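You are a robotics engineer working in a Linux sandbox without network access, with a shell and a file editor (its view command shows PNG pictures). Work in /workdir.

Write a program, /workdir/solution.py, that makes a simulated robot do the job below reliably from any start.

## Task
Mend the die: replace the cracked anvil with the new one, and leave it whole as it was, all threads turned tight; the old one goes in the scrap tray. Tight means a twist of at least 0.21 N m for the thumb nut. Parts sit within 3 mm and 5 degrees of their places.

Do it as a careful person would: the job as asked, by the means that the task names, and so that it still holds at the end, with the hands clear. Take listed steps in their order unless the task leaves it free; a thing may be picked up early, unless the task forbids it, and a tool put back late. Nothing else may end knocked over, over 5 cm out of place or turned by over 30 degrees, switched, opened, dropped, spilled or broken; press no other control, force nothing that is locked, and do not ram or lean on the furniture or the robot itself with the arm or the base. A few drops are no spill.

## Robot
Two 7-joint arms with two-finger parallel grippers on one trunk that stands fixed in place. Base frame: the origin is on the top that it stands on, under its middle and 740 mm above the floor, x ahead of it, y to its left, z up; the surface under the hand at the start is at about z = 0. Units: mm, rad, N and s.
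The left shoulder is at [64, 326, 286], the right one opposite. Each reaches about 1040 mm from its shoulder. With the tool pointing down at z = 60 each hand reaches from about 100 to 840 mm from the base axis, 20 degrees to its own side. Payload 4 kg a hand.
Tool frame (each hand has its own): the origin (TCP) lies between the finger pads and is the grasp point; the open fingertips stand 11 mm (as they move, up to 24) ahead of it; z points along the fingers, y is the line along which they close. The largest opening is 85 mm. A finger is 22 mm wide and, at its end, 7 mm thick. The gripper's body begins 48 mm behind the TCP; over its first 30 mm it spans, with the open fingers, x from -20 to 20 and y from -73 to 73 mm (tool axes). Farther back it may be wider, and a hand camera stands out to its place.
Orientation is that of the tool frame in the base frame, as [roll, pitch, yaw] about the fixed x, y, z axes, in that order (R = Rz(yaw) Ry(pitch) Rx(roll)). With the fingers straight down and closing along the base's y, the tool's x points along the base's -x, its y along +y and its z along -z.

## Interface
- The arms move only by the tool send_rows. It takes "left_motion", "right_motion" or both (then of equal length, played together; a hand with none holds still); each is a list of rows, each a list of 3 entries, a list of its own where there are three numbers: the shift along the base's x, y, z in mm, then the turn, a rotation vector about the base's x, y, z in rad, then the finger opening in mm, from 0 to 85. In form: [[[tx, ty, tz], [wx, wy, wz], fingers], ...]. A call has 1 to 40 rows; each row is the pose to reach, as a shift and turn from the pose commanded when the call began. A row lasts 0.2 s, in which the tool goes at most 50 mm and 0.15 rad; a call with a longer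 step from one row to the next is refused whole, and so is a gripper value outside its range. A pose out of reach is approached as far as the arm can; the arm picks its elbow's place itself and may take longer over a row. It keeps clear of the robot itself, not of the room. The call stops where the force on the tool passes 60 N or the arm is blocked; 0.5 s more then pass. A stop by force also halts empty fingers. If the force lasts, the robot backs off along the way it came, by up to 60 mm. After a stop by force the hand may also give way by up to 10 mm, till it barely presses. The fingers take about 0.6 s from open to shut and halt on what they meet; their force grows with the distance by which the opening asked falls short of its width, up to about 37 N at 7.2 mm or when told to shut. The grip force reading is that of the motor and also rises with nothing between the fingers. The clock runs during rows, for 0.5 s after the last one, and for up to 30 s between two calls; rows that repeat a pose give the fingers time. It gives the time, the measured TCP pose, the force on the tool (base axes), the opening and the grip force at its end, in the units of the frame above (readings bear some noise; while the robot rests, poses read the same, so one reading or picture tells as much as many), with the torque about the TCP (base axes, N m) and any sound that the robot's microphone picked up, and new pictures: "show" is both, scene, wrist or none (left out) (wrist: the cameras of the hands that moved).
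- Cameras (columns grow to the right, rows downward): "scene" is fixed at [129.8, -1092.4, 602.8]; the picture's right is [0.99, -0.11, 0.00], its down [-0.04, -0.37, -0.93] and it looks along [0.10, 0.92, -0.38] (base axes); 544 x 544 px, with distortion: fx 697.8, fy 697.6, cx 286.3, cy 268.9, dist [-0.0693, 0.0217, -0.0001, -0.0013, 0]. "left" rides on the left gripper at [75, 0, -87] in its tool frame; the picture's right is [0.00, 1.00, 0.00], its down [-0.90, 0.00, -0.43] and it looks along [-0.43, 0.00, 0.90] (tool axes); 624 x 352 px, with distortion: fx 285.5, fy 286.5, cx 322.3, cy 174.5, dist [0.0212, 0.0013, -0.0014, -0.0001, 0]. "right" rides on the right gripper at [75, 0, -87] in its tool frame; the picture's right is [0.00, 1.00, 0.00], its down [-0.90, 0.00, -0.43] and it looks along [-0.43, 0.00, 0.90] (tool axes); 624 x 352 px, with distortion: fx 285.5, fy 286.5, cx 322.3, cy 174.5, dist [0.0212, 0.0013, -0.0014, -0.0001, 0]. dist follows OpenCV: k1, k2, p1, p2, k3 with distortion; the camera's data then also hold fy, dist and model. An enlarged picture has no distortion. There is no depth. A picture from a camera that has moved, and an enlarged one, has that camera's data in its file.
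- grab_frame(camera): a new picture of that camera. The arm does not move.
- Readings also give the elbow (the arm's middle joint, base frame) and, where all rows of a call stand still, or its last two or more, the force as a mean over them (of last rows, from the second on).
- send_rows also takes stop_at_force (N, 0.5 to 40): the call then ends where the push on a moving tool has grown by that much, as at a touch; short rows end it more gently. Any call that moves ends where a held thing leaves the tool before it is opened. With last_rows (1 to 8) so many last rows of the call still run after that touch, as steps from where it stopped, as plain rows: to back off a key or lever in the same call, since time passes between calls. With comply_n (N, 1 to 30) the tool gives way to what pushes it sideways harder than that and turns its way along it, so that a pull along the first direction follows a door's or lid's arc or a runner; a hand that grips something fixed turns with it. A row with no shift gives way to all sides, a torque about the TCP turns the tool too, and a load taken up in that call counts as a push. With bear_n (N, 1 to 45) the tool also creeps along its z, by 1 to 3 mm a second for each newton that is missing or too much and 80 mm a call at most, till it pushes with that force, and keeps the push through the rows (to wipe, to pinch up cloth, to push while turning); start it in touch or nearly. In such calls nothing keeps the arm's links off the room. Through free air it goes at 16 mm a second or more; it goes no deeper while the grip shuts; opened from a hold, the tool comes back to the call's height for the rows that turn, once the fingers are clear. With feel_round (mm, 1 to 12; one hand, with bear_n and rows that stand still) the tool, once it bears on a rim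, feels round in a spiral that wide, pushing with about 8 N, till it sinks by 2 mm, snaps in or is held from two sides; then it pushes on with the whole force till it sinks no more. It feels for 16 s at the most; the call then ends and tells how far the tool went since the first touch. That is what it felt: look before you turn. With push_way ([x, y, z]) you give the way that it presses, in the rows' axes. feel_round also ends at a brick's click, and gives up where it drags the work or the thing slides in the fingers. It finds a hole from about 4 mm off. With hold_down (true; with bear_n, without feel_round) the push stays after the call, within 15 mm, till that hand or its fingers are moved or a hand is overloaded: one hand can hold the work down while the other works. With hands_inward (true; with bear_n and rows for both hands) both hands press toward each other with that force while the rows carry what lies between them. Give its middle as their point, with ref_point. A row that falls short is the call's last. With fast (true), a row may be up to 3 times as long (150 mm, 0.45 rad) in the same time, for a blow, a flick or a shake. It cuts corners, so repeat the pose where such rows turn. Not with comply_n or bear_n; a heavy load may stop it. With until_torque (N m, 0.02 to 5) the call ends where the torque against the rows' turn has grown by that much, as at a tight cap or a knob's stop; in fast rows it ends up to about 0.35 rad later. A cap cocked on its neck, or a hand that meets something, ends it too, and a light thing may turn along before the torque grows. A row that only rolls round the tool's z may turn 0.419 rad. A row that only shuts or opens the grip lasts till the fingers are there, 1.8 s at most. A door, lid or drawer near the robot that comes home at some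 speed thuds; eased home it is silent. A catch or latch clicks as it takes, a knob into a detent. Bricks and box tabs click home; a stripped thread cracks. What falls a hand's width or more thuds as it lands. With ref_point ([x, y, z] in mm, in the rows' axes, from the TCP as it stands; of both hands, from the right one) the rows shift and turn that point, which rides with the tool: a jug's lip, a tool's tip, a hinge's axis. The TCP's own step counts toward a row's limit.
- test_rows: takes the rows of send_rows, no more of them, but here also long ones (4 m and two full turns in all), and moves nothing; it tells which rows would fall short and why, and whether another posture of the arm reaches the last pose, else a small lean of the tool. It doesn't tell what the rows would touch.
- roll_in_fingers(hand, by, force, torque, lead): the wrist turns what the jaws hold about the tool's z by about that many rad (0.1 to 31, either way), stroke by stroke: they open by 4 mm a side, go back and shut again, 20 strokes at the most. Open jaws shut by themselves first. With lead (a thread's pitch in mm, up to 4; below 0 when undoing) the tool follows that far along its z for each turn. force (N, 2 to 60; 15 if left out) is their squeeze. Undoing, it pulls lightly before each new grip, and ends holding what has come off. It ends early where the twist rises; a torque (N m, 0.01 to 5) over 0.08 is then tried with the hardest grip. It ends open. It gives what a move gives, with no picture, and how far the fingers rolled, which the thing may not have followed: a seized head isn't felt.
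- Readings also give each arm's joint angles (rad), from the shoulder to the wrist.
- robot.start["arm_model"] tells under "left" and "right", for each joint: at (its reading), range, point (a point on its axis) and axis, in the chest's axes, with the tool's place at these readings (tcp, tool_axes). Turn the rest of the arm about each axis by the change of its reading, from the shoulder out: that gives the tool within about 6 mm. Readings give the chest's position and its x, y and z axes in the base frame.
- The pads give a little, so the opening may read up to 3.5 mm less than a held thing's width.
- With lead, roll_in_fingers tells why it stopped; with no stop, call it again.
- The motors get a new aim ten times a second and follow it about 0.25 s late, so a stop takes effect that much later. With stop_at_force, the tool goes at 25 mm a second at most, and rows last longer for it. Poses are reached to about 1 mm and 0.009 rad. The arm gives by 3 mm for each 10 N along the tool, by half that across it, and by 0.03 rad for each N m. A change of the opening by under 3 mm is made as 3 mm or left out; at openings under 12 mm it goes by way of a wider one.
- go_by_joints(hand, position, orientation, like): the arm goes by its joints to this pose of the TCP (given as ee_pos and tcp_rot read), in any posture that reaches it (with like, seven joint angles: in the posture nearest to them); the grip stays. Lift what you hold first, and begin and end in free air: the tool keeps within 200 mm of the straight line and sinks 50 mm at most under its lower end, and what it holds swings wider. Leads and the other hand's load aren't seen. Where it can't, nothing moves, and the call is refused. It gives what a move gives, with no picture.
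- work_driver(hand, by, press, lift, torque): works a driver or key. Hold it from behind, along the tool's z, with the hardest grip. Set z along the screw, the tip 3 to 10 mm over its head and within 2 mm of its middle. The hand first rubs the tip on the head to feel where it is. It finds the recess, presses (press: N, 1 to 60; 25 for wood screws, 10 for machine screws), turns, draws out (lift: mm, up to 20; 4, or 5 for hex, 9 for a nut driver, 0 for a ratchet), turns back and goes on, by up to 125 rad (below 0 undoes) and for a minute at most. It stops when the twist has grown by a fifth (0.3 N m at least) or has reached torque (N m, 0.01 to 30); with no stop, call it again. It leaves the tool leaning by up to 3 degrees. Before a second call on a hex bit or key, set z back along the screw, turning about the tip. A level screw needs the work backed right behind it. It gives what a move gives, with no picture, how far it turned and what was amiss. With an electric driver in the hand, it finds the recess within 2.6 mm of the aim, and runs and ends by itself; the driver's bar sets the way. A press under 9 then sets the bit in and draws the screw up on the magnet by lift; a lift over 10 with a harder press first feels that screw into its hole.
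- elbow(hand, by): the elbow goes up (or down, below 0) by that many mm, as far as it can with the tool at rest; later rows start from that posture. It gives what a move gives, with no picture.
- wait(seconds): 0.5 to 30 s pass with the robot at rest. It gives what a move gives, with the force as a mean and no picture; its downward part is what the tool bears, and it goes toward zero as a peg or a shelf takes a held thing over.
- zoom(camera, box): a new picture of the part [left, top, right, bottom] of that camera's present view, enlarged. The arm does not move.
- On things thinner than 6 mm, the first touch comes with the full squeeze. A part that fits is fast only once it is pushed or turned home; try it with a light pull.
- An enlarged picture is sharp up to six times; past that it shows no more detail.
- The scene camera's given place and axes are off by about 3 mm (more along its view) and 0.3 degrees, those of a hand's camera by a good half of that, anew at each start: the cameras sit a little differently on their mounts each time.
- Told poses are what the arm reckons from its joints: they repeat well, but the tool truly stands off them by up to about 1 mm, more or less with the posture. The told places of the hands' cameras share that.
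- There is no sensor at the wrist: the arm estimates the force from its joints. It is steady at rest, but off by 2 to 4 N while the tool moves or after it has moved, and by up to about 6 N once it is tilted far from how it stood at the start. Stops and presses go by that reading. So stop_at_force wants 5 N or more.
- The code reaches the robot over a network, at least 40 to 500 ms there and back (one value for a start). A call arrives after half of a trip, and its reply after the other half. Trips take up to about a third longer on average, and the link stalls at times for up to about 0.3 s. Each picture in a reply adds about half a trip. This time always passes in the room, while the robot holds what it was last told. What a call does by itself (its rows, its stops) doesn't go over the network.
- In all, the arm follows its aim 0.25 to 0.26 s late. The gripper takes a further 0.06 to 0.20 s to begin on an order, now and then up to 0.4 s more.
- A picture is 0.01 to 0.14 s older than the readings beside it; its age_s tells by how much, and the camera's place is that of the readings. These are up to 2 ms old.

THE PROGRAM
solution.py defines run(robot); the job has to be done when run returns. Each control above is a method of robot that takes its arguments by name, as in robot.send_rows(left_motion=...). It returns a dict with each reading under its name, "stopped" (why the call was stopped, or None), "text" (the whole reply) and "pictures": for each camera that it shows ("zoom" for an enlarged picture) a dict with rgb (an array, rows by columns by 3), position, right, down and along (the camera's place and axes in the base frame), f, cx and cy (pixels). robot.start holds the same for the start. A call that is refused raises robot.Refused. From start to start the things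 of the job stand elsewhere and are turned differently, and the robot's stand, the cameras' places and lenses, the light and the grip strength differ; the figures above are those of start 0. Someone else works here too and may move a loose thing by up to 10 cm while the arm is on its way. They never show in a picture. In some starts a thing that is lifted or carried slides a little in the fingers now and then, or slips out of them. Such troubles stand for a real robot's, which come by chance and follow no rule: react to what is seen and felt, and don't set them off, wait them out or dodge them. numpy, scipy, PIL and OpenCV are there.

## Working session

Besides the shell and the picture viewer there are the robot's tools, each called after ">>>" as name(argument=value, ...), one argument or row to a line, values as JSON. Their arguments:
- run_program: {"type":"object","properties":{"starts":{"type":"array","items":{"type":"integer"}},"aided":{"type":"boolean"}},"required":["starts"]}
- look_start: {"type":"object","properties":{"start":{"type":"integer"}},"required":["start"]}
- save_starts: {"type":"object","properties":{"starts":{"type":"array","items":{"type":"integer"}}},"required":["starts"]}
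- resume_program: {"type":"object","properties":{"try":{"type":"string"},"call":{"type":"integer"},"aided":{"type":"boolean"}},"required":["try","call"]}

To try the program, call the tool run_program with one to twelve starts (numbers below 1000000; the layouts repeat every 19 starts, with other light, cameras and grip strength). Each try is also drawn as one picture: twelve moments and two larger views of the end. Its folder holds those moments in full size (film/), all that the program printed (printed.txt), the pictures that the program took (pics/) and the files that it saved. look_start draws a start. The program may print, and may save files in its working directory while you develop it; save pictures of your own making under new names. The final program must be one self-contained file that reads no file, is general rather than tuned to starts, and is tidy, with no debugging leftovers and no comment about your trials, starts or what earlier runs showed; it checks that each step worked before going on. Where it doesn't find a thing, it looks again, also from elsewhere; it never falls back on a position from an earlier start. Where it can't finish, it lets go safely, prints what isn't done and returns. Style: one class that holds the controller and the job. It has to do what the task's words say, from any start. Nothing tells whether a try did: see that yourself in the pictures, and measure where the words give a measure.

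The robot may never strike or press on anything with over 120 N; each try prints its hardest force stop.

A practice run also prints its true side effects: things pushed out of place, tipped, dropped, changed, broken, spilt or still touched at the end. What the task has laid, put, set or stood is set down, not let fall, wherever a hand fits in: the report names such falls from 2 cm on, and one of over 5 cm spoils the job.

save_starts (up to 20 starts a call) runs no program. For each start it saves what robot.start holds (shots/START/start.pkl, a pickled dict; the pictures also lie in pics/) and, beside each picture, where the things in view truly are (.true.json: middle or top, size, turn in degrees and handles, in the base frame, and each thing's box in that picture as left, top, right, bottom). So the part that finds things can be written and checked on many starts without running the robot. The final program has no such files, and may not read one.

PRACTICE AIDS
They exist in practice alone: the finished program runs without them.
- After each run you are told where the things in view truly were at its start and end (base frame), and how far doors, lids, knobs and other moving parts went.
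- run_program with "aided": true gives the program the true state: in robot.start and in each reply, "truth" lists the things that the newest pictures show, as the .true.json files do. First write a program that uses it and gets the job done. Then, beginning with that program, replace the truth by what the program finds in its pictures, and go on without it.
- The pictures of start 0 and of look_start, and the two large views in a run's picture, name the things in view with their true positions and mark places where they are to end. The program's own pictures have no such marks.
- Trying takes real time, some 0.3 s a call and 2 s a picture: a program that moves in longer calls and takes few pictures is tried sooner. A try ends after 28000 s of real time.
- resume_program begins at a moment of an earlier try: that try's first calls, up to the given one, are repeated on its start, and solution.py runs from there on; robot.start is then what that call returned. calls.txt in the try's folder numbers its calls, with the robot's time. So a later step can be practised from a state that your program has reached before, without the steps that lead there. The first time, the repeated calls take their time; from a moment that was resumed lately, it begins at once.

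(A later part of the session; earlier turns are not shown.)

>>> run_program(
  starts=[110,113,114,115,116,117,120,121,122,123,125,126],
  aided=true,
)

```text
start 110: the program ran to its end; ended at 1027 s after 501 calls; force stops 0; side effects: none; picture: runs/033_start110/film.png
truly, at the start (base frame, mm): die shoe middle [558.0, -17.0, 50.0], turned 107.0 degrees; anvil middle [422.0, 169.0, 14.0], turned -119.0 degrees; stripper plate middle [558.0, -17.0, 37.0], turned 107.0 degrees; die spring middle [577.0, -76.0, 56.0], turned 107.0 degrees; die spring middle [540.0, 42.0, 56.0], turned 107.0 degrees; punch plate middle [558.0, -17.0, 71.0], turned 107.0 degrees; thumb nut middle [577.0, -76.0, 94.0], turned 107.0 degrees; thumb nut middle [540.0, 42.0, 94.0], turned 107.0 degrees; cracked anvil middle [558.0, -17.0, 29.0], turned 107.0 degrees; scrap tray inside top [560.0, 286.0, 4.0], turned 98.0 degrees; die leaflet middle [292.0, -96.0, 133.0], turned 89.0 degrees; scrap tray middle [560.0, 286.0, 14.0], turned 98.0 degrees; stripper rest middle [505.0, -220.0, 6.0], turned 90.0 degrees
truly, at the end (base frame, mm): die shoe middle [558.0, -16.0, 50.0], turned 107.0 degrees; anvil middle [559.0, -16.0, 30.0], turned -73.0 degrees; stripper plate middle [558.0, -16.0, 37.0], turned 107.0 degrees; die spring middle [577.0, -75.0, 56.0], turned 107.0 degrees; die spring middle [540.0, 43.0, 56.0], turned 107.0 degrees; punch plate middle [559.0, -16.0, 71.0], turned 107.0 degrees; thumb nut middle [577.0, -76.0, 94.0], turned -165.0 degrees; thumb nut middle [540.0, 43.0, 94.0], turned -45.0 degrees; cracked anvil middle [557.0, 282.0, 18.0], turned 53.0 degrees; scrap tray inside top [560.0, 286.0, 4.0], turned 98.0 degrees
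The die is mended.

start 113: the program ran to its end; ended at 1041 s after 501 calls; force stops 0; side effects: none; picture: runs/033_start113/film.png
truly, at the start (base frame, mm): die shoe middle [418.0, -82.0, 50.0], turned 125.0 degrees; anvil middle [627.0, -48.0, 14.0], turned -54.0 degrees; stripper plate middle [418.0, -82.0, 37.0], turned 125.0 degrees; die spring middle [454.0, -133.0, 56.0], turned 125.0 degrees; die spring middle [383.0, -31.0, 56.0], turned 125.0 degrees; punch plate middle [418.0, -82.0, 71.0], turned 125.0 degrees; thumb nut middle [454.0, -133.0, 94.0], turned 125.0 degrees; thumb nut middle [383.0, -31.0, 94.0], turned 125.0 degrees; cracked anvil middle [418.0, -82.0, 29.0], turned 125.0 degrees; scrap tray inside top [546.0, 138.0, 4.0], turned 88.0 degrees; stripper rest middle [505.0, -270.0, 6.0], turned 90.0 degrees; scrap tray middle [546.0, 138.0, 14.0], turned 88.0 degrees; die leaflet middle [203.0, -34.0, 133.0], turned 88.0 degrees; card block middle [330.0, -450.0, 7.0], turned 2.0 degrees
truly, at the end (base frame, mm): die shoe middle [418.0, -82.0, 50.0], turned 125.0 degrees; anvil middle [419.0, -82.0, 30.0], turned -55.0 degrees; stripper plate middle [418.0, -81.0, 37.0], turned 125.0 degrees; die spring middle [454.0, -132.0, 56.0], turned 125.0 degrees; die spring middle [383.0, -30.0, 56.0], turned 125.0 degrees; punch plate middle [418.0, -82.0, 71.0], turned 125.0 degrees; thumb nut middle [454.0, -133.0, 94.0], turned -140.0 degrees; thumb nut middle [383.0, -31.0, 94.0], turned -16.0 degrees; cracked anvil middle [547.0, 140.0, 18.0], turned -137.0 degrees; scrap tray inside top [546.0, 138.0, 4.0], turned 88.0 degrees; card block middle [330.0, -450.0, 7.0], turned 2.0 degrees
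The die is mended.

start 114: the program ran to its end; ended at 1003 s after 521 calls; force stops 0; side effects: none; picture: runs/033_start114/film.png
truly, at the start (base frame, mm): die shoe middle [253.0, 86.0, 50.0], turned -118.0 degrees; anvil middle [104.0, -27.0, 14.0], turned 45.0 degrees; stripper plate middle [253.0, 86.0, 37.0], turned -118.0 degrees; die spring middle [282.0, 141.0, 56.0], turned -118.0 degrees; die spring middle [224.0, 32.0, 56.0], turned -118.0 degrees; punch plate middle [253.0, 86.0, 71.0], turned -118.0 degrees; thumb nut middle [282.0, 141.0, 94.0], turned -118.0 degrees; thumb nut middle [224.0, 32.0, 94.0], turned -118.0 degrees; cracked anvil middle [253.0, 86.0, 29.0], turned -118.0 degrees; scrap tray inside top [310.0, -168.0, 4.0], turned -150.0 degrees; die leaflet middle [551.0, -49.0, 133.0], turned -80.0 degrees; scrap tray middle [310.0, -168.0, 14.0], turned -150.0 degrees; card block middle [370.0, 450.0, 7.0], turned -178.0 degrees
truly, at the end (base frame, mm): die shoe middle [253.0, 86.0, 50.0], turned -118.0 degrees; anvil middle [254.0, 87.0, 30.0], turned 62.0 degrees; stripper plate middle [253.0, 87.0, 37.0], turned -118.0 degrees; die spring middle [283.0, 142.0, 56.0], turned -118.0 degrees; die spring middle [223.0, 31.0, 56.0], turned -89.0 degrees; punch plate middle [253.0, 87.0, 71.0], turned -118.0 degrees; thumb nut middle [282.0, 141.0, 94.0], turned -20.0 degrees; thumb nut middle [224.0, 32.0, 94.0], turned 83.0 degrees; cracked anvil middle [311.0, -167.0, 18.0], turned -150.0 degrees; scrap tray inside top [310.0, -168.0, 4.0], turned -150.0 degrees; card block middle [370.0, 450.0, 7.0], turned -178.0 degrees; alcohol dispenser middle [530.0, 670.0, 46.0], turned 176.0 degrees
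The die is mended.

start 115: the program ran to its end; ended at 992 s after 525 calls; force stops 0; side effects: none; picture: runs/033_start115/film.png
truly, at the start (base frame, mm): die shoe middle [540.0, -41.0, 50.0], turned 67.0 degrees; anvil middle [527.0, -180.0, 14.0], turned -8.0 degrees; stripper plate middle [540.0, -41.0, 37.0], turned 67.0 degrees; die spring middle [516.0, -98.0, 56.0], turned 67.0 degrees; die spring middle [564.0, 17.0, 56.0], turned 67.0 degrees; punch plate middle [540.0, -41.0, 71.0], turned 67.0 degrees; thumb nut middle [516.0, -98.0, 94.0], turned 67.0 degrees; thumb nut middle [564.0, 17.0, 94.0], turned 67.0 degrees; cracked anvil middle [540.0, -41.0, 29.0], turned 67.0 degrees; scrap tray inside top [558.0, 151.0, 4.0], turned 91.0 degrees; scrap tray middle [558.0, 151.0, 14.0], turned 91.0 degrees; die leaflet middle [209.0, -13.0, 133.0], turned 106.0 degrees; stripper rest middle [505.0, -270.0, 6.0], turned 90.0 degrees
truly, at the end (base frame, mm): die shoe middle [541.0, -41.0, 50.0], turned 67.0 degrees; anvil middle [540.0, -41.0, 29.0], turned 66.0 degrees; stripper plate middle [540.0, -40.0, 37.0], turned 67.0 degrees; die spring middle [517.0, -98.0, 56.0], turned 48.0 degrees; die spring middle [564.0, 17.0, 56.0], turned 70.0 degrees; punch plate middle [541.0, -40.0, 71.0], turned 67.0 degrees; thumb nut middle [516.0, -98.0, 94.0], turned -121.0 degrees; thumb nut middle [565.0, 17.0, 94.0], turned 149.0 degrees; cracked anvil middle [559.0, 152.0, 18.0], turned 46.0 degrees; scrap tray inside top [558.0, 151.0, 4.0], turned 91.0 degrees; card block middle [330.0, -450.0, 7.0], turned 2.0 degrees
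The die is mended.

start 116: the program ran to its end; ended at 1128 s after 538 calls; force stops 0; side effects: none; picture: runs/033_start116/film.png
truly, at the start (base frame, mm): die shoe middle [282.0, -17.0, 50.0], turned -128.0 degrees; anvil middle [295.0, -206.0, 14.0], turned 60.0 degrees; stripper plate middle [282.0, -17.0, 37.0], turned -128.0 degrees; die spring middle [320.0, 32.0, 56.0], turned -128.0 degrees; die spring middle [243.0, -65.0, 56.0], turned -128.0 degrees; punch plate middle [282.0, -17.0, 71.0], turned -128.0 degrees; thumb nut middle [320.0, 32.0, 94.0], turned -128.0 degrees; thumb nut middle [243.0, -65.0, 94.0], turned -128.0 degrees; cracked anvil middle [282.0, -17.0, 29.0], turned -128.0 degrees; die leaflet middle [572.0, -82.0, 133.0], turned -79.0 degrees; stripper rest middle [195.0, 170.0, 6.0], turned -90.0 degrees
truly, at the end (base frame, mm): die shoe middle [282.0, -17.0, 50.0], turned -128.0 degrees; anvil middle [282.0, -17.0, 30.0], turned 52.0 degrees; stripper plate middle [282.0, -17.0, 37.0], turned -128.0 degrees; die spring middle [320.0, 32.0, 56.0], turned -106.0 degrees; die spring middle [243.0, -66.0, 56.0], turned -154.0 degrees; punch plate middle [282.0, -17.0, 71.0], turned -128.0 degrees; thumb nut middle [320.0, 32.0, 94.0], turned -40.0 degrees; thumb nut middle [243.0, -66.0, 94.0], turned 104.0 degrees; cracked anvil middle [43.0, -149.0, 18.0], turned -90.0 degrees; scrap tray inside top [43.0, -147.0, 4.0], turned 45.0 degrees; alcohol dispenser middle [530.0, 570.0, 46.0], turned 176.0 degrees
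The die is mended.

start 117: the program ran to its end; ended at 1141 s after 600 calls; force stops 0; side effects: none; picture: runs/033_start117/film.png
truly, at the start (base frame, mm): die shoe middle [243.0, 51.0, 50.0], turned -80.0 degrees; anvil middle [51.0, 104.0, 14.0], turned -178.0 degrees; stripper plate middle [243.0, 51.0, 37.0], turned -80.0 degrees; die spring middle [231.0, 112.0, 56.0], turned -80.0 degrees; punch plate middle [243.0, 51.0, 71.0], turned -80.0 degrees; thumb nut middle [231.0, 112.0, 94.0], turned -80.0 degrees; thumb nut middle [254.0, -10.0, 94.0], turned -80.0 degrees; die leaflet middle [526.0, 149.0, 133.0], turned -93.0 degrees; stripper rest middle [145.0, 320.0, 6.0], turned -90.0 degrees; card block middle [320.0, 500.0, 7.0], turned -178.0 degrees; scrap tray middle [114.0, -160.0, 14.0], turned -57.0 degrees
truly, at the end (base frame, mm): die shoe middle [243.0, 51.0, 50.0], turned -80.0 degrees; stripper plate middle [243.0, 50.0, 37.0], turned -79.0 degrees; die spring middle [232.0, 112.0, 56.0], turned -52.0 degrees; die spring middle [254.0, -11.0, 56.0], turned -86.0 degrees; punch plate middle [243.0, 51.0, 71.0], turned -80.0 degrees; thumb nut middle [232.0, 112.0, 94.0], turned 108.0 degrees; thumb nut middle [254.0, -10.0, 94.0], turned -14.0 degrees; cracked anvil middle [114.0, -154.0, 18.0], turned -102.0 degrees; scrap tray inside top [114.0, -160.0, 4.0], turned -57.0 degrees; card block middle [320.0, 500.0, 7.0], turned -178.0 degrees
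The die is mended.

start 120: the program ran to its end; ended at 958 s after 500 calls; force stops 0; side effects: none; picture: runs/033_start120/film.png
truly, at the start (base frame, mm): die shoe middle [583.0, 89.0, 50.0], turned 139.0 degrees; anvil middle [439.0, -55.0, 14.0], turned 63.0 degrees; stripper plate middle [583.0, 89.0, 37.0], turned 139.0 degrees; die spring middle [630.0, 48.0, 56.0], turned 139.0 degrees; die spring middle [537.0, 130.0, 56.0], turned 139.0 degrees; punch plate middle [583.0, 89.0, 71.0], turned 139.0 degrees; thumb nut middle [630.0, 48.0, 94.0], turned 139.0 degrees; thumb nut middle [537.0, 130.0, 94.0], turned 139.0 degrees; cracked anvil middle [583.0, 89.0, 29.0], turned 139.0 degrees; scrap tray inside top [263.0, 153.0, 4.0], turned -148.0 degrees; die leaflet middle [550.0, -286.0, 133.0], turned -169.0 degrees; scrap tray middle [263.0, 153.0, 14.0], turned -148.0 degrees
truly, at the end (base frame, mm): die shoe middle [583.0, 89.0, 50.0], turned 139.0 degrees; anvil middle [584.0, 89.0, 30.0], turned 139.0 degrees; stripper plate middle [583.0, 88.0, 37.0], turned 139.0 degrees; die spring middle [630.0, 47.0, 56.0], turned 161.0 degrees; die spring middle [536.0, 130.0, 56.0], turned 161.0 degrees; punch plate middle [584.0, 89.0, 71.0], turned 139.0 degrees; thumb nut middle [630.0, 48.0, 94.0], turned -168.0 degrees; thumb nut middle [537.0, 130.0, 94.0], turned -3.0 degrees; cracked anvil middle [264.0, 153.0, 18.0], turned 145.0 degrees; scrap tray inside top [263.0, 153.0, 4.0], turned -148.0 degrees
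The die is mended.

start 121: the program ran to its end; ended at 1129 s after 561 calls; force stops 0; side effects: none; picture: runs/033_start121/film.png
truly, at the start (base frame, mm): die shoe middle [475.0, -58.0, 50.0], turned 87.0 degrees; anvil middle [449.0, 92.0, 14.0], turned 178.0 degrees; stripper plate middle [475.0, -58.0, 37.0], turned 87.0 degrees; die spring middle [471.0, -119.0, 56.0], turned 87.0 degrees; die spring middle [478.0, 4.0, 56.0], turned 87.0 degrees; punch plate middle [475.0, -58.0, 71.0], turned 87.0 degrees; thumb nut middle [471.0, -119.0, 94.0], turned 87.0 degrees; thumb nut middle [478.0, 4.0, 94.0], turned 87.0 degrees; cracked anvil middle [475.0, -58.0, 29.0], turned 87.0 degrees; scrap tray inside top [556.0, 335.0, 4.0], turned 80.0 degrees; scrap tray middle [556.0, 335.0, 14.0], turned 80.0 degrees; stripper rest middle [505.0, -220.0, 6.0], turned 90.0 degrees; die leaflet middle [234.0, 40.0, 133.0], turned 80.0 degrees; card block middle [330.0, -400.0, 7.0], turned 2.0 degrees
truly, at the end (base frame, mm): die shoe middle [472.0, -58.0, 50.0], turned 88.0 degrees; anvil middle [472.0, -58.0, 29.0], turned 88.0 degrees; stripper plate middle [473.0, -57.0, 37.0], turned 88.0 degrees; die spring middle [470.0, -119.0, 56.0], turned 113.0 degrees; die spring middle [475.0, 5.0, 56.0], turned 68.0 degrees; punch plate middle [472.0, -57.0, 71.0], turned 88.0 degrees; thumb nut middle [470.0, -119.0, 94.0], turned -122.0 degrees; thumb nut middle [475.0, 4.0, 94.0], turned -23.0 degrees; cracked anvil middle [556.0, 336.0, 18.0], turned 170.0 degrees; scrap tray inside top [556.0, 335.0, 4.0], turned 80.0 degrees
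The die is mended.

start 122: the program ran to its end; ended at 1065 s after 499 calls; force stops 0; side effects: none; picture: runs/033_start122/film.png
truly, at the start (base frame, mm): die shoe middle [601.0, 117.0, 50.0], turned 101.0 degrees; anvil middle [401.0, -83.0, 14.0], turned -114.0 degrees; stripper plate middle [601.0, 117.0, 37.0], turned 101.0 degrees; die spring middle [614.0, 56.0, 56.0], turned 101.0 degrees; die spring middle [589.0, 177.0, 56.0], turned 101.0 degrees; punch plate middle [601.0, 117.0, 71.0], turned 101.0 degrees; thumb nut middle [614.0, 56.0, 94.0], turned 101.0 degrees; thumb nut middle [589.0, 177.0, 94.0], turned 101.0 degrees; cracked anvil middle [601.0, 117.0, 29.0], turned 101.0 degrees; scrap tray inside top [439.0, 166.0, 4.0], turned -27.0 degrees; die leaflet middle [190.0, 51.0, 133.0], turned 97.0 degrees; scrap tray middle [439.0, 166.0, 14.0], turned -27.0 degrees; stripper rest middle [505.0, -220.0, 6.0], turned 90.0 degrees
truly, at the end (base frame, mm): die shoe middle [601.0, 116.0, 50.0], turned 101.0 degrees; anvil middle [602.0, 116.0, 30.0], turned -79.0 degrees; stripper plate middle [601.0, 116.0, 37.0], turned 101.0 degrees; die spring middle [613.0, 55.0, 56.0], turned 120.0 degrees; die spring middle [590.0, 178.0, 56.0], turned 120.0 degrees; punch plate middle [602.0, 116.0, 71.0], turned 101.0 degrees; thumb nut middle [613.0, 56.0, 94.0], turned 178.0 degrees; thumb nut middle [589.0, 177.0, 94.0], turned -46.0 degrees; cracked anvil middle [439.0, 165.0, 18.0], turned 153.0 degrees; scrap tray inside top [439.0, 166.0, 4.0], turned -27.0 degrees
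The die is mended.

start 123: the program ran to its end; ended at 1002 s after 501 calls; force stops 0; side effects: none; picture: runs/033_start123/film.png
truly, at the start (base frame, mm): die shoe middle [311.0, 91.0, 50.0], turned -69.0 degrees; anvil middle [162.0, -1.0, 14.0], turned -56.0 degrees; stripper plate middle [311.0, 91.0, 37.0], turned -69.0 degrees; die spring middle [288.0, 149.0, 56.0], turned -69.0 degrees; die spring middle [333.0, 33.0, 56.0], turned -69.0 degrees; punch plate middle [311.0, 91.0, 71.0], turned -69.0 degrees; thumb nut middle [288.0, 149.0, 94.0], turned -69.0 degrees; thumb nut middle [333.0, 33.0, 94.0], turned -69.0 degrees; cracked anvil middle [311.0, 91.0, 29.0], turned -69.0 degrees; scrap tray inside top [235.0, -175.0, 4.0], turned 41.0 degrees; die leaflet middle [581.0, 42.0, 133.0], turned -108.0 degrees; scrap tray middle [235.0, -175.0, 14.0], turned 41.0 degrees; stripper rest middle [195.0, 270.0, 6.0], turned -90.0 degrees; card block middle [370.0, 450.0, 7.0], turned -178.0 degrees
truly, at the end (base frame, mm): die shoe middle [311.0, 91.0, 50.0], turned -69.0 degrees; anvil middle [311.0, 92.0, 29.0], turned -69.0 degrees; stripper plate middle [311.0, 91.0, 37.0], turned -69.0 degrees; die spring middle [289.0, 150.0, 56.0], turned -66.0 degrees; die spring middle [333.0, 34.0, 56.0], turned -61.0 degrees; punch plate middle [312.0, 91.0, 71.0], turned -69.0 degrees; thumb nut middle [289.0, 149.0, 94.0], turned 98.0 degrees; thumb nut middle [333.0, 33.0, 94.0], turned 17.0 degrees; cracked anvil middle [238.0, -172.0, 18.0], turned -139.0 degrees; scrap tray inside top [235.0, -175.0, 4.0], turned 41.0 degrees; card block middle [370.0, 450.0, 7.0], turned -178.0 degrees; alcohol dispenser middle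 [530.0, 670.0, 46.0], turned 176.0 degrees
The die is mended.

start 125: the program ran to its end; ended at 1153 s after 539 calls; force stops 0; side effects: none; picture: runs/033_start125/film.png
truly, at the start (base frame, mm): die shoe middle [510.0, 95.0, 50.0], turned -101.0 degrees; anvil middle [392.0, 80.0, 14.0], turned -43.0 degrees; stripper plate middle [510.0, 95.0, 37.0], turned -101.0 degrees; die spring middle [521.0, 156.0, 56.0], turned -101.0 degrees; die spring middle [498.0, 34.0, 56.0], turned -101.0 degrees; punch plate middle [510.0, 95.0, 71.0], turned -101.0 degrees; thumb nut middle [521.0, 156.0, 94.0], turned -101.0 degrees; thumb nut middle [498.0, 34.0, 94.0], turned -101.0 degrees; cracked anvil middle [510.0, 95.0, 29.0], turned -101.0 degrees; scrap tray inside top [179.0, 121.0, 4.0], turned 140.0 degrees; die leaflet middle [570.0, -222.0, 133.0], turned -170.0 degrees; stripper rest middle [670.0, 105.0, 6.0], turned -180.0 degrees; scrap tray middle [179.0, 121.0, 14.0], turned 140.0 degrees
truly, at the end (base frame, mm): die shoe middle [510.0, 95.0, 50.0], turned -101.0 degrees; anvil middle [510.0, 95.0, 30.0], turned -100.0 degrees; stripper plate middle [510.0, 95.0, 37.0], turned -101.0 degrees; die spring middle [522.0, 156.0, 56.0], turned -88.0 degrees; die spring middle [498.0, 34.0, 56.0], turned -80.0 degrees; punch plate middle [510.0, 95.0, 71.0], turned -101.0 degrees; thumb nut middle [522.0, 156.0, 94.0], turned -29.0 degrees; thumb nut middle [498.0, 34.0, 94.0], turned 124.0 degrees; cracked anvil middle [181.0, 118.0, 18.0], turned -62.0 degrees; scrap tray inside top [179.0, 121.0, 4.0], turned 140.0 degrees
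The die is mended.

start 126: the program ran to its end; ended at 923 s after 500 calls; force stops 0; side effects: none; picture: runs/033_start126/film.png
truly, at the start (base frame, mm): die shoe middle [418.0, -200.0, 50.0], turned 49.0 degrees; anvil middle [650.0, -34.0, 14.0], turned 15.0 degrees; stripper plate middle [418.0, -200.0, 37.0], turned 49.0 degrees; die spring middle [377.0, -247.0, 56.0], turned 49.0 degrees; die spring middle [459.0, -154.0, 56.0], turned 49.0 degrees; punch plate middle [418.0, -200.0, 71.0], turned 49.0 degrees; thumb nut middle [377.0, -247.0, 94.0], turned 49.0 degrees; thumb nut middle [459.0, -154.0, 94.0], turned 49.0 degrees; cracked anvil middle [418.0, -200.0, 29.0], turned 49.0 degrees; stripper rest middle [455.0, -370.0, 6.0], turned 90.0 degrees; card block middle [280.0, -550.0, 7.0], turned 2.0 degrees; scrap tray middle [385.0, 28.0, 14.0], turned 57.0 degrees; die leaflet middle [177.0, -52.0, 133.0], turned 86.0 degrees
truly, at the end (base frame, mm): die shoe middle [418.0, -200.0, 50.0], turned 49.0 degrees; anvil middle [418.0, -200.0, 29.0], turned 49.0 degrees; stripper plate middle [418.0, -200.0, 37.0], turned 49.0 degrees; die spring middle [378.0, -247.0, 56.0], turned 78.0 degrees; die spring middle [459.0, -153.0, 56.0], turned -22.0 degrees; punch plate middle [418.0, -200.0, 71.0], turned 49.0 degrees; thumb nut middle [378.0, -247.0, 94.0], turned -136.0 degrees; thumb nut middle [459.0, -153.0, 94.0], turned 57.0 degrees; cracked anvil middle [388.0, 38.0, 18.0], turned 58.0 degrees; scrap tray inside top [385.0, 28.0, 4.0], turned 57.0 degrees
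The die is mended.
```

```bash
cd /workdir && dev/sm.sh 033; grep -c "out of reach" runs/033_*/log.txt | grep -v ":0"; grep -h "out of reach" runs/033_*/log.txt | cut -c1-260 | head -30; grep -l Traceback runs/033_*/log.txt; grep -ih "leant\|lean on" runs/033_*/log.txt | head; grep -n "MEAS.* die \|^STEP" runs/033_start121/log.txt | cut -c1-140
```

```text
== start110 END 1027.10 501 cpu 39 |21: The die is mended.
== start113 END 1040.70 501 cpu 37 |21: The die is mended.
== start114 END 1002.90 521 cpu 38 |21: The die is mended.
== start115 END 992.00 525 cpu 39 |21: The die is mended.
== start116 END 1127.50 538 cpu 45 |10: <is not where it was> (0@3)|21: The die is mended.
== start117 END 1140.50 600 cpu 68 |9: slip (0@14) <is not where it was> (0@14)|21: The die is mended.
== start120 END 958.00 500 cpu 36 |21: The die is mended.
== start121 END 1129.10 561 cpu 39 |21: The die is mended.
== start122 END 1064.50 499 cpu 36 |21: The die is mended.
== start123 END 1002.40 501 cpu 44 |21: The die is mended.
== start125 END 1152.50 539 cpu 43 |12: <is not where it was> (0@16)|21: The die is mended.
== start126 END 922.90 500 cpu 34 |21: The die is mended.
1:STEP 1 survey # 0 t0
19:MEAS [5] die 0.93 [476.3,-53.5,50.7,86.6,0] true[475,-58,50,87,0]
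20:MEAS [6] die 0.93 [469.6,-55,50.5,86.6,0] true[475,-58,50,87,0]
21:MEAS [7] die 0.94 [471.6,-61.7,50.6,86.6,0] true[475,-58,50,87,0]
22:MEAS [8] die 0.89 [478.1,-60.5,50.3,86.6,0] true[475,-58,50,87,0]
23:MEAS [5, 6, 7, 8] die 0.53 [474.1,-52.7,50.5,86.7,0] true[475,-58,50,87,0] mount [2.2,1.7,-0.2] [3.5,0,-0.5]
24:STEP 2 take_off thumb nut 2 # 26 t64
28:MEAS [9] die 0.91 [471.9,-61.9,50.3,86.8,0] true[475,-58,50,87,0]
106:STEP 3 take_off thumb nut 1 # 109 t270
109:MEAS [13] die 0.93 [467.6,-59.8,50.8,88.1,0] true[473,-58,50,88,0]
156:STEP 4 take_off punch plate # 160 t387
159:MEAS [17] die 0.97 [471.6,-62.6,50.8,87.7,0] true[472,-58,50,88,0]
175:STEP 5 take_off spring 2 # 179 t410
178:MEAS [21] die 0.92 [469.2,-62.6,50.7,87.8,0] true[472,-58,50,88,0]
195:STEP 6 take_off spring 1 # 199 t437
198:MEAS [25] die 0.93 [467.2,-60.2,51,87.8,0] true[472,-58,50,88,0]
215:STEP 7 take_off stripper plate # 219 t463
218:MEAS [29] die 0.87 [471.5,-62.6,50.8,87.8,0] true[472,-58,50,88,0]
234:STEP 8 scrap cracked anvil # 238 t488
241:MEAS [33] die 0.95 [472.1,-58.9,50.4,87.6,0] true[472,-58,50,88,0]
242:MEAS [34] die 0.92 [473.3,-56.7,50.7,87.7,0] true[472,-58,50,88,0]
243:MEAS [35] die 0.94 [470.5,-55,50.7,87.7,0] true[472,-58,50,88,0]
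244:MEAS [36] die 0.95 [468.5,-57.4,50.3,87.7,0] true[472,-58,50,88,0]
245:MEAS [33, 34, 35, 36] die 0.91 [471.1,-57,50.5,87.7,0] true[472,-58,50,88,0] mount [2.2,-0.4,-0.3] [0.5,-0.3,-0.7]
247:MEAS [37] die 0.93 [471.2,-57.5,50.7,87.7,0] true[472,-58,50,88,0]
265:STEP 9 put_on new anvil # 273 t544
285:MEAS [44] die 1.00 [471.1,-57.7,50.7,87.7,0] true[472,-58,50,88,0]
287:STEP 10 put_on stripper plate # 294 t570
309:MEAS [49] die 1.00 [471.3,-57.6,50.6,87.7,0] true[472,-58,50,88,0]
311:STEP 11 put_on spring 1 # 317 t596
337:MEAS [55] die 0.96 [466.8,-59.9,50.9,87.9,0] true[472,-58,50,88,0]
339:STEP 12 put_on spring 2 # 343 t638
360:MEAS [60] die 1.00 [467.8,-60.9,50.8,87.8,0] true[472,-58,50,88,0]
362:STEP 13 put_on punch plate # 365 t665
387:MEAS [66] die 0.90 [471.1,-62.5,50.7,87.8,0] true[472,-58,50,88,0]
389:STEP 14 put_on thumb nut 1 # 389 t695
415:MEAS [72] die 1.00 [467.5,-60.4,50.7,87.8,0] true[472,-58,50,88,0]
417:STEP 15 run_down thumb nut 1 # 414 t727
419:MEAS [74] die 1.00 [475.4,-58.2,50.8,87.6,0] true[472,-58,50,88,0]
451:STEP 16 put_on thumb nut 2 # 449 t816
478:MEAS [79] die 0.71 [467.7,-60.6,50.7,87.9,0] true[472,-58,50,88,0]
480:STEP 17 run_down thumb nut 2 # 475 t861
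482:MEAS [81] die 0.92 [475.9,-57.3,50.8,88,0] true[472,-58,50,88,0]
514:STEP 18 tighten thumb nut 2 # 510 t953
517:MEAS [82] die 0.78 [469.6,-61.7,50.5,87.8,0] true[472,-57,50,88,0]
525:STEP 19 tighten thumb nut 1 # 522 t1005
527:MEAS [83] die 0.82 [468.5,-61.3,50.9,87.7,0] true[472,-57,50,88,0]
535:STEP 20 tighten thumb nut 2 # 533 t1040
537:MEAS [84] die 0.86 [469.6,-61.5,50.7,87.8,0] true[472,-57,50,88,0]
548:STEP 21 check_die # 547 t1115
550:MEAS [85] die 0.90 [473.3,-53,50.8,87.7,0] true[472,-58,50,88,0]
553:MEAS [87] die 0.78 [473.5,-53.3,50.7,87.7,0] true[472,-58,50,88,0]
556:MEAS [89] die 0.88 [472.4,-52.8,50.8,87.6,0] true[472,-58,50,88,0]
```

```bash
cd /workdir && grep -n "anvil" runs/033_start117/log.txt | cut -c1-200 | tail -22
```

```text
254:GRASP new anvil 212 right 0.71 34 direct lean 0 swing 0 0s
257:MEAS [49] new anvil 0.00 [83.2,102.5,13.7,-10.9,0] true[75,43,14,173,0]
258:PRINT Setback: the new anvil is not where it was.
265:CAND [50, 51, 52, 53] new anvil 0.79 [75.3,42.3,14.8,-8.3,3.9] ['0.77/180', '0.76/98', '0.75/175', '0.74/6'] true[75,43,14,173,0] 10s
272:CAND [55, 56, 57, 58] new anvil 0.79 [75.2,42.3,13.5,-7.6,0] ['0.74/180', '0.73/24', '0.72/90', '0.72/90'] true[75,43,14,173,0] 5s
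273:INSP new anvil [75.5,42.8,13.5,-7.5,0] true[75,43,14,173,0]  21 0.76/180 0.76/180 0.76/180 0.75/4
274:GRASP new anvil 6 right 11.30 34  lean 30 swing 30 0s
276:MEAS [59] new anvil 0.80 [75.5,43,13.5,-7.5,0] true[75,43,14,173,0]
277:GRASP new anvil 2 right 11.11 34  lean 30 swing 30 0s
280:MEAS [60] new anvil 0.85 [74.4,43.1,13.7,-7.5,0] true[75,43,14,173,0]
285:MEAS [62] new anvil 0.78 [55.8,115.9,53.6,-7.6,0.2] true[56,116,53,173,0]
286:MEAS [62] new anvil 0.67 [54.8,116.1,53.3,-7.6,0.3] true[56,116,53,173,0]
287:GRIP new anvil True [0,0.1,0] 0.00
293:MEAS [63] new anvil 0.85 [57.2,116,13.5,-7.5,0] true[57,116,14,173,0]
294:GRASP new anvil 278 right 0.77 34 direct lean 0 swing 0 0s
296:MEAS [64] new anvil 0.78 [57.8,116.4,13.6,-7.5,0] true[57,116,14,173,0]
297:GRASP new anvil 220 right 0.62 34 direct lean 0 swing 0 0s
300:MEAS [65] new anvil 0.83 [57.5,116.3,13.7,-7.6,0] true[57,116,14,173,0]
305:MEAS [66] new anvil 0.80 [244.2,49.9,51.3,-79.7,0.3] true[243,51,51,101,0]
306:MEAS [66] new anvil 0.77 [244.2,50.1,51.6,-79.7,0.3] true[243,51,51,101,0]
307:GRIP new anvil True [-0.4,0.4,-0.1] 0.00
315:MEAS [68] new anvil 0.80 [243.9,50.8,29.6,-79.9,0] true[243,51,30,100,0]
```

```bash
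cd /workdir && grep -H " mount " runs/0{24,25,26,28,32,33}_*/log.txt | sed 's/runs.//; s/.log.txt:MEAS//; s/true[^ ]* //' | awk '{print}' | sed -E 's/\[[0-9, ]+\] die//' | cut -c1-120; cat src/b_vision.py
```

```text
024_start43  0.89 [152.3,130.8,50.5,-71.8,0] mount [-0.6,-0.7,0] [1.5,0.7,0.4]
024_start46  0.89 [601.6,116.4,50.5,-78.6,0] mount [0.4,-0.7,2.9] [-1.2,-1,-0.5]
024_start47  0.87 [311.5,90.8,50.5,-69,0] mount [0.9,-2.7,-2.3] [-0.7,0.2,-0.3]
024_start49  0.86 [509.6,94.4,50.5,79.2,0] mount [-1.2,1.3,1.2] [-0.3,0.1,0.4]
024_start50  0.86 [417.8,-200,50.5,49,0] mount [1,-1.8,0.7] [-0.9,-2,-1.4]
024_start51  0.89 [607.7,-234.9,50.5,76.2,0] mount [0,-0.6,-0.1] [0.6,0.8,0.3]
024_start51  0.94 [607.5,-234.5,50.5,76.1,0] mount [0.9,0.7,-2.6] [0.5,1.2,0.6]
025_start40  0.85 [281.7,-16.3,50.5,51.8,0] mount [-1,0.1,0.3] [-0.2,-0.5,0]
025_start40  1.00 [281.5,-16.2,50.5,52.3,0] mount [-1.4,-0.7,-3.9] [-1.2,0.3,0.5]
025_start42  0.90 [238.5,201.3,50.5,-74.7,0] mount [0.7,-0.3,0.2] [-0.9,2,0.7]
025_start48  0.87 [227.2,95.3,50.5,-80.4,0] mount [0.2,-2.1,-0.5] [-0.5,0.1,0.3]
025_start55  0.89 [631.5,6.5,50.5,24,0] mount [0.7,-3.1,-0.4] [0.4,-0.6,-0.5]
025_start55  0.91 [631.9,6.5,50.5,24,0] mount [1.7,-1.5,3.3] [-0.5,1.4,0.4]
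025_start70  0.91 [607.5,-234.6,50.5,76,0] mount [-0.4,-2,0.2] [-1.1,1.9,0.8]
025_start70  0.90 [607.7,-235.2,50.5,75.9,0] mount [0.4,1.6,2] [1.1,1.8,1.1]
025_start73  0.89 [571.5,-116.4,50.5,-70.6,0] mount [-0.3,0.3,-0.1] [-1.3,-0.5,-0.2]
025_start73  0.91 [572.3,-116.1,50.5,-70.7,0] mount [0.1,-0.6,-1.5] [-0.5,1,0.4]
026_start44  0.88 [582.9,87.9,50.5,-41,0] mount [0.7,2,0.6] [-0.9,0.6,0.1]
026_start45  0.91 [474.8,-57.6,50.5,86.7,0] mount [-0.3,-1,-1.3] [0.1,-0.8,-0.4]
026_start45  0.93 [474.8,-57.9,50.5,86.7,0] mount [0.8,-2.2,-0.4] [0.6,-0.1,-0.2]
026_start52  0.86 [295.3,-58.9,50.5,-87.4,0] mount [-0.2,-0.5,-0.7] [0.4,1.7,1.1]
026_start53  0.89 [557.5,-15.9,50.5,-72.6,0] mount [0.4,-1.2,1.1] [-1,3,1.2]
028_start44  0.87 [582.9,88,50.5,-41,0] mount [0.9,1.9,0.5] [-0.7,0.2,-0.2]
028_start51  0.90 [607.7,-234.9,50.5,76.2,0] mount [0,-0.5,-0.2] [0.8,0.8,0.3]
028_start52  0.86 [295.1,-58.9,50.5,-87.4,0] mount [-0.1,-0.8,-0.7] [-0.1,1.5,0.8]
028_start54  0.91 [571.7,-116.3,50.5,-70.6,0] mount [0.2,1.1,-7] [0.6,0.1,0.1]
032_start100  0.90 [152.2,131.9,50.5,-71.4,0] mount [1.9,-1.6,2.3] [-1.6,0.3,-0.2]
032_start111  0.90 [572.2,-117,50.5,-70.7,0] mount [-0.3,0.4,3.7] [-2.1,1.3,0.9]
032_start112  0.91 [632.2,7.4,50.5,23.8,0] mount [-0.1,-0.5,1.1] [-0.4,1.6,0.8]
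032_start112  0.90 [632.2,6.7,50.5,24.1,0] mount [1.1,1.9,-2.9] [-0.7,-0.7,-0.5]
032_start118  0.88 [238.7,201.3,50.5,-74.5,0] mount [-1,-0.9,0.2] [-2.6,-0.8,0]
032_start124  0.90 [228.3,95,50.5,-80.8,0] mount [-0.3,-0.7,-1.3] [-0.8,0.1,0.1]
032_start127  0.89 [607.4,-234.6,50.5,75.8,0] mount [1.5,-2.4,1.3] [-1.5,0.9,0.1]
033_start110  0.85 [558.5,-16.5,50.5,-72.9,0] mount [-1.6,-2,0.3] [-0.2,-0.3,0.3]
033_start113  0.87 [418.8,-81.3,50.5,-55,0] mount [-0.7,-0.9,1.2] [-1.8,-0.5,0]
033_start114  0.89 [252.9,86.7,50.5,61.8,0] mount [-2.1,-0.1,1.8] [-1.9,0.3,0.9]
033_start115  0.88 [540.4,-40.9,50.5,66.9,0] mount [-0.8,-1.1,-3] [-0.8,-0.2,0]
033_start116  0.87 [281.7,-16.8,50.5,52,0] mount [0,-0.6,-0.1] [2.7,0.7,0.3]
033_start117  0.92 [243.3,50.7,50.5,-79.8,0] mount [1,-0.7,0.8] [0,-0.9,-0.7]
033_start120  0.88 [582.7,88.2,50.5,-41.3,0] mount [-0.1,-0.3,-0.5] [-2.7,-0.3,0.1]
033_start121  0.53 [474.1,-52.7,50.5,86.7,0] mount [2.2,1.7,-0.2] [3.5,0,-0.5]
033_start121  0.91 [471.1,-57,50.5,87.7,0] mount [2.2,-0.4,-0.3] [0.5,-0.3,-0.7]
033_start122  0.88 [601.4,116.4,50.5,-78.9,0] mount [-0.3,0,-4.1] [-1.5,2,1]
033_start123  0.86 [311.2,90.9,50.5,-68.9,0] mount [0.4,-1.4,-3.5] [0.7,1.3,0.5]
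033_start125  0.89 [509.9,94.6,50.5,79.3,0] mount [0,-0.3,-0.8] [-1.6,-1,-0.4]
033_start126  0.87 [419,-199.8,50.5,49,0] mount [0.4,-1.4,2.2] [-1.4,-1.1,-0.6]


# ---------------------------------------------------------------- pictures

NEAREST_SEEN = 20.0
SQUARE = np.ones((3, 3), np.uint8)


def as_view(picture):
    camera = np.eye(4)
    camera[:3] = np.array([picture[key] for key in ("right", "down", "along", "position")]).T
    return SimpleNamespace(rgb=picture["rgb"], camera=camera, f=picture["f"],
                           centre=np.array([picture["cx"], picture["cy"]]))


def project(view, points, camera=None):
    camera = view.camera if camera is None else camera
    seen = (points - camera[:3, 3]) @ camera[:3, :3]
    return view.centre + view.f * seen[..., :2] / np.maximum(seen[..., 2:], 1.0)


def unproject(view, pixel, z):
    ray = view.camera[:3, :3] @ np.r_[(np.asarray(pixel) - view.centre) / view.f, 1.0]
    return view.camera[:3, 3] + ray * (z - view.camera[2, 3]) / min(ray[2], -1e-3)


def pixels_per_mm(view, point):
    return view.f / max((point - view.camera[:3, 3]) @ view.camera[:3, 2], 30.0)


def sample(image, places, outside=0):
    """The image's values nearest to these (column, row) places."""
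    col, row = np.moveaxis(np.rint(places).astype(int), -1, 0)
    height, width = image.shape[:2]
    values = image[row.clip(0, height - 1), col.clip(0, width - 1)]
    values[(col < 0) | (col >= width) | (row < 0) | (row >= height)] = outside
    return values


def disc(radius):
    return cv2.getStructuringElement(cv2.MORPH_ELLIPSE, (2 * int(radius) + 1,) * 2)


def grown(mask, by):
    return cv2.dilate(mask.astype(np.uint8), disc(by)) > 0


def opened(mask):
    return cv2.morphologyEx(mask.astype(np.uint8), cv2.MORPH_OPEN, SQUARE) > 0


def hull_of(mask):
    hull = np.zeros(mask.shape, np.uint8)
    if mask.any():
        cv2.fillConvexPoly(hull, cv2.convexHull(cv2.findNonZero(mask.view(np.uint8))), 1)
    return hull > 0


def silhouette(view, solids, pose):
    """The pixels that convex solids in this pose cover."""
    mask = np.zeros(view.rgb.shape[:2], np.uint8)
    for solid in solids:
        corners = apply(pose, solid)
        depth = (corners - view.camera[:3, 3]) @ view.camera[:3, 2] - NEAREST_SEEN
        if depth.min() < 0:
            front, back = np.nonzero(np.outer(depth >= 0, depth < 0))
            cuts = (depth[front] / (depth[front] - depth[back]))[:, None]
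            corners = np.r_[corners[depth >= 0], corners[front] + cuts * (corners[back] - corners[front])]
        if len(corners):
            cv2.fillConvexPoly(mask, cv2.convexHull(np.int32(project(view, corners) * 8)), 1, shift=3)
    return mask.view(bool)


def colour_masks(rgb):
    """Sorts the pixels by hue, and the greys by their brightness against the green bench."""
    red, green, blue = np.moveaxis(cv2.GaussianBlur(rgb.astype(np.float32), (0, 0), 0.8) + 2, -1, 0)
    bench = (red < 0.87 * green) & (blue < 0.9 * green)
    shade = np.maximum(red, green) / (np.median(green[bench]) if bench.any() else 100.0)
    grey = ~bench & (red < 1.3 * green) & (blue < 1.12 * green)
    return {"bench": bench, "floor": ~hull_of(opened(bench)), "paper": ~bench, "shade": shade,
            "red": (red > 2.3 * green) & (shade > 0.6),
            "yellow": (red > 1.15 * green) & (red < 1.9 * green) & (blue < 0.4 * green) & (shade > 0.8),
            "brown": (red > 1.25 * green) & (red < 2.4 * green) & (shade < 1.4),
            "blue": (blue > 1.12 * green) & (blue > 1.3 * red),
            "black": grey & (shade < 0.72) | bench & (shade < 0.36), "steel": grey & (shade >= 0.72)}


def climb(score, start, steps):
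    """Searches for the highest score, varying the values by about these steps."""
    best, scale = np.array(start, float), np.eye(len(start))[np.flatnonzero(steps)] * steps
    simplex = np.r_[np.eye(len(scale)), np.zeros((1, len(scale)))]
    for size in (1.0, -0.5):
        best += minimize(lambda move: -score(best + move @ scale), simplex[-1], method="Nelder-Mead",
                         options=dict(initial_simplex=size * simplex, xatol=0.06, fatol=np.inf)).x @ scale
    return best


def silhouette_fit(views, evidence, form, pose):
    """From 0 to 1, how well a shape in this pose fills a patch of its colour, no more and no less."""
    hits, misses, shown = 0, 1, 0.0
    for view, weights in zip(views, evidence):
        inside = silhouette(view, form.solids, pose)
        around = grown(inside, min(25, 2 + 0.2 * np.sqrt(inside.sum()))) & ~inside
        counted = weights[inside & (weights != 0)]
        hits += np.count_nonzero(counted == 1)
        misses += np.sum(1 - counted) / 2 + np.count_nonzero(weights[around] == 1)
        whole = cv2.contourArea(cv2.convexHull(np.float32(project(view, apply(pose, form.corners)))))
        shown += len(counted) / max(whole, 1.0)
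    return hits / (hits + misses) * min(1.0, shown / (0.3 * min(len(views), 4)))


def match_silhouette(views, evidence, form, attitudes, heights, relief):
    """Poses in which the shape covers blobs of its colour, as (fit, pose) pairs.

    It is tried standing in each attitude at the first height, and at the others where the relief
    could bear it; with several attitudes it may also end askew.
    """
    stride = np.ptp(form.corners, axis=0).max() / 8

    def placed(at, attitude):
        return nudged(pose_at(*at[:4]), np.r_[0, 0, 0, at[4:], 0]) @ attitude @ pose_at(*-form.middle)

    def gain(at, attitude):
        pose = placed(at, attitude)
        return sum(weights[silhouette(view, form.solids, pose)].sum() for view, weights in zip(views, evidence))

    def refined(at, attitude, steps):
        at = climb(lambda trial: gain(trial, attitude), at, steps)
        return gain(at, attitude), at, attitude

    def covers(pose, view, pixel):
        return sample(silhouette(view, [form.corners], pose), pixel[None])[0]

    found = []
    for view, weights in zip(views, evidence):
        _, _, stats, middles = cv2.connectedComponentsWithStats(opened(weights == 1).view(np.uint8))
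        for area, middle in zip(stats[1:, cv2.CC_STAT_AREA], middles[1:]):
            expected = silhouette(view, form.solids, pose_at(*unproject(view, middle, heights[0]))).sum()
            if not 0.12 * expected < area < 4 * expected or any(
                    fit > 0.6 and covers(pose, view, middle) for fit, pose in found):
                continue
            trials = []
            for attitude, height in itertools.product(attitudes, heights):
                place = unproject(view, middle, height + apply(standing(form, attitude), form.middle)[2])
                if height == heights[0] or sample(relief, cells(place + level(ring(8), 0))).max() > height - 3:
                    start = max((np.r_[place, yaw, 0, 0] for yaw in np.arange(12) * PI / 6),
                                key=lambda at: gain(at, attitude))
                    trials += [refined(start + (0, 0, 0, turn, 0, 0), attitude, [stride, stride, 0, 0.2, 0, 0])
                               for turn in np.arange(4) * PI / 2 if gain(start, attitude) > 0]
            if len(attitudes) > 1:
                best = distinct(form, [(trial[0], placed(*trial[1:]), trial) for trial in trials])
                trials += [refined(*trial[1:], [stride / 2] * 3 + [0.15] * 3) for _, _, trial in best[:5]]
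            poses = [pose for pose in (placed(*trial[1:]) for trial in trials) if covers(pose, view, middle)]
            found += [(silhouette_fit(views, evidence, form, pose), pose) for pose in poses]
    return found


def punch_shows(view, pose, hidden):
    """How many more pixels show bare steel than not, where the punch of a plate in this pose would be seen."""
    plate, punch = (silhouette(view, [solid], pose) for solid in PUNCH.solids)
    facing = apply(np.linalg.inv(pose), view.camera[:3, 3])[2] < PUNCH.solids[0][:, 2].min()
    steel = (view.fine[..., 0] < 1.8 * view.fine[..., 1]) & ~view.colours["bench"]
    return np.sum(np.where(steel, 1, -1)[punch & ~view.covered & np.where(plate, facing, ~hidden)])


def blocked(points, eye, form, pose):
    """Which points a shape in this pose hides from the eye."""
    inverse = np.linalg.inv(pose)
    start, end = apply(inverse, points), apply(inverse, eye)
    hidden = np.zeros(len(points), bool)
    for planes in form.planes:
        near = start @ planes[:, :3].T + planes[:, 3] + 0.05
        far = planes[:, :3] @ end + planes[:, 3] + 0.05
        cross = near / np.where(near == far, 1e-9, near - far)
        enter = np.where(near > 0, np.where(far > 0, 2.0, cross), 0.0).max(1)
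        leave = np.where(far > 0, cross, 1.0).min(1)
        hidden |= enter < leave
    return hidden


def edge_offsets(view, pixels, normals, reach):
    """Along each normal, the offset of the likeliest edge within reach, and whether there is one."""
    steps = np.arange(-reach - 2, reach + 2.01, 0.5)
    along = normals[:, ::-1] * [-1, 1]
    profile = np.mean([
        cv2.remap(view.fine, np.float32((pixels + k * along)[:, None] + steps[:, None] * normals[:, None]),
                  None, cv2.INTER_LINEAR, borderMode=cv2.BORDER_REPLICATE) for k in (-1.5, 0, 1.5)], axis=0)
    slope = np.linalg.norm(profile[:, 4:] - profile[:, :-4], axis=2) / 2
    steps = steps[3:-3]
    before, here, after = slope[:, :-2], slope[:, 1:-1], slope[:, 2:]
    peak = (here >= before) & (here >= after) & (here > 3.0)
    merit = np.sqrt(here) * np.exp(-(steps / reach) ** 2) * peak
    best = np.arange(len(pixels)), merit.argmax(1)
    curve = np.minimum(before[best] - 2 * here[best] + after[best], -1e-6)
    return steps[best[1]] + (0.25 * (before[best] - after[best]) / curve).clip(-0.25, 0.25), peak[best]


def match_edges(views, rims, frame, spread, start):
    """Fits a rigid body's rims to the edges in the views.

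    rims holds, for each view, the points and directions that show in it.  The twelve unknowns are
    the body's shift and turn in the given frame, then the camera's in its own axes; spread gives
    the likely size of each, or 0 to fix it.  Returns them and the share of points on an edge.
    """
    def image(view, points, state):
        motion = nudged(frame, state[:6], frame[:3, :3]) @ np.linalg.inv(frame)
        return project(view, apply(motion, points), nudged(view.camera, state[6:], view.camera[:3, :3]))

    state, free = np.array(start, float), np.flatnonzero(spread)
    prior = 1 / np.asarray(spread, float)[free] ** 2
    scale = pixels_per_mm(views[0], frame[:3, 3])
    for reach in np.geomspace(max(4.0, 3.0 * scale), 2.5, 5):
        slopes, offsets = [], []
        for view, (points, ways) in zip(views, rims):
            pixels = image(view, points, state)
            normals = (image(view, points + 0.1 * ways, state) - pixels)[:, ::-1] * [-1, 1]
            normals /= np.linalg.norm(normals, axis=1, keepdims=True)
            offset, found = edge_offsets(view, pixels, normals, reach)
            moves = [image(view, points, state + 1e-4 * np.eye(12)[k]) - pixels for k in free]
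            slopes.append((np.array(moves) * normals).sum(2).T[found] / 1e-4)
            offsets.append(offset[found])
        slopes, offsets = np.concatenate(slopes), np.concatenate(offsets)
        change = np.zeros(len(free))
        for _ in range(8):
            weights = 0.5 / (1 + ((offsets - slopes @ change) / (reach / 4)) ** 2)
            change = np.linalg.solve((slopes.T * weights) @ slopes + np.diag(prior),
                                     (slopes.T * weights) @ offsets - prior * state[free])
        state[free] += change
    on_edge = np.abs(offsets - slopes @ change) < max(1.0, 0.2 * scale)
    return state, on_edge.sum() / sum(len(points) for points, _ in rims)
```

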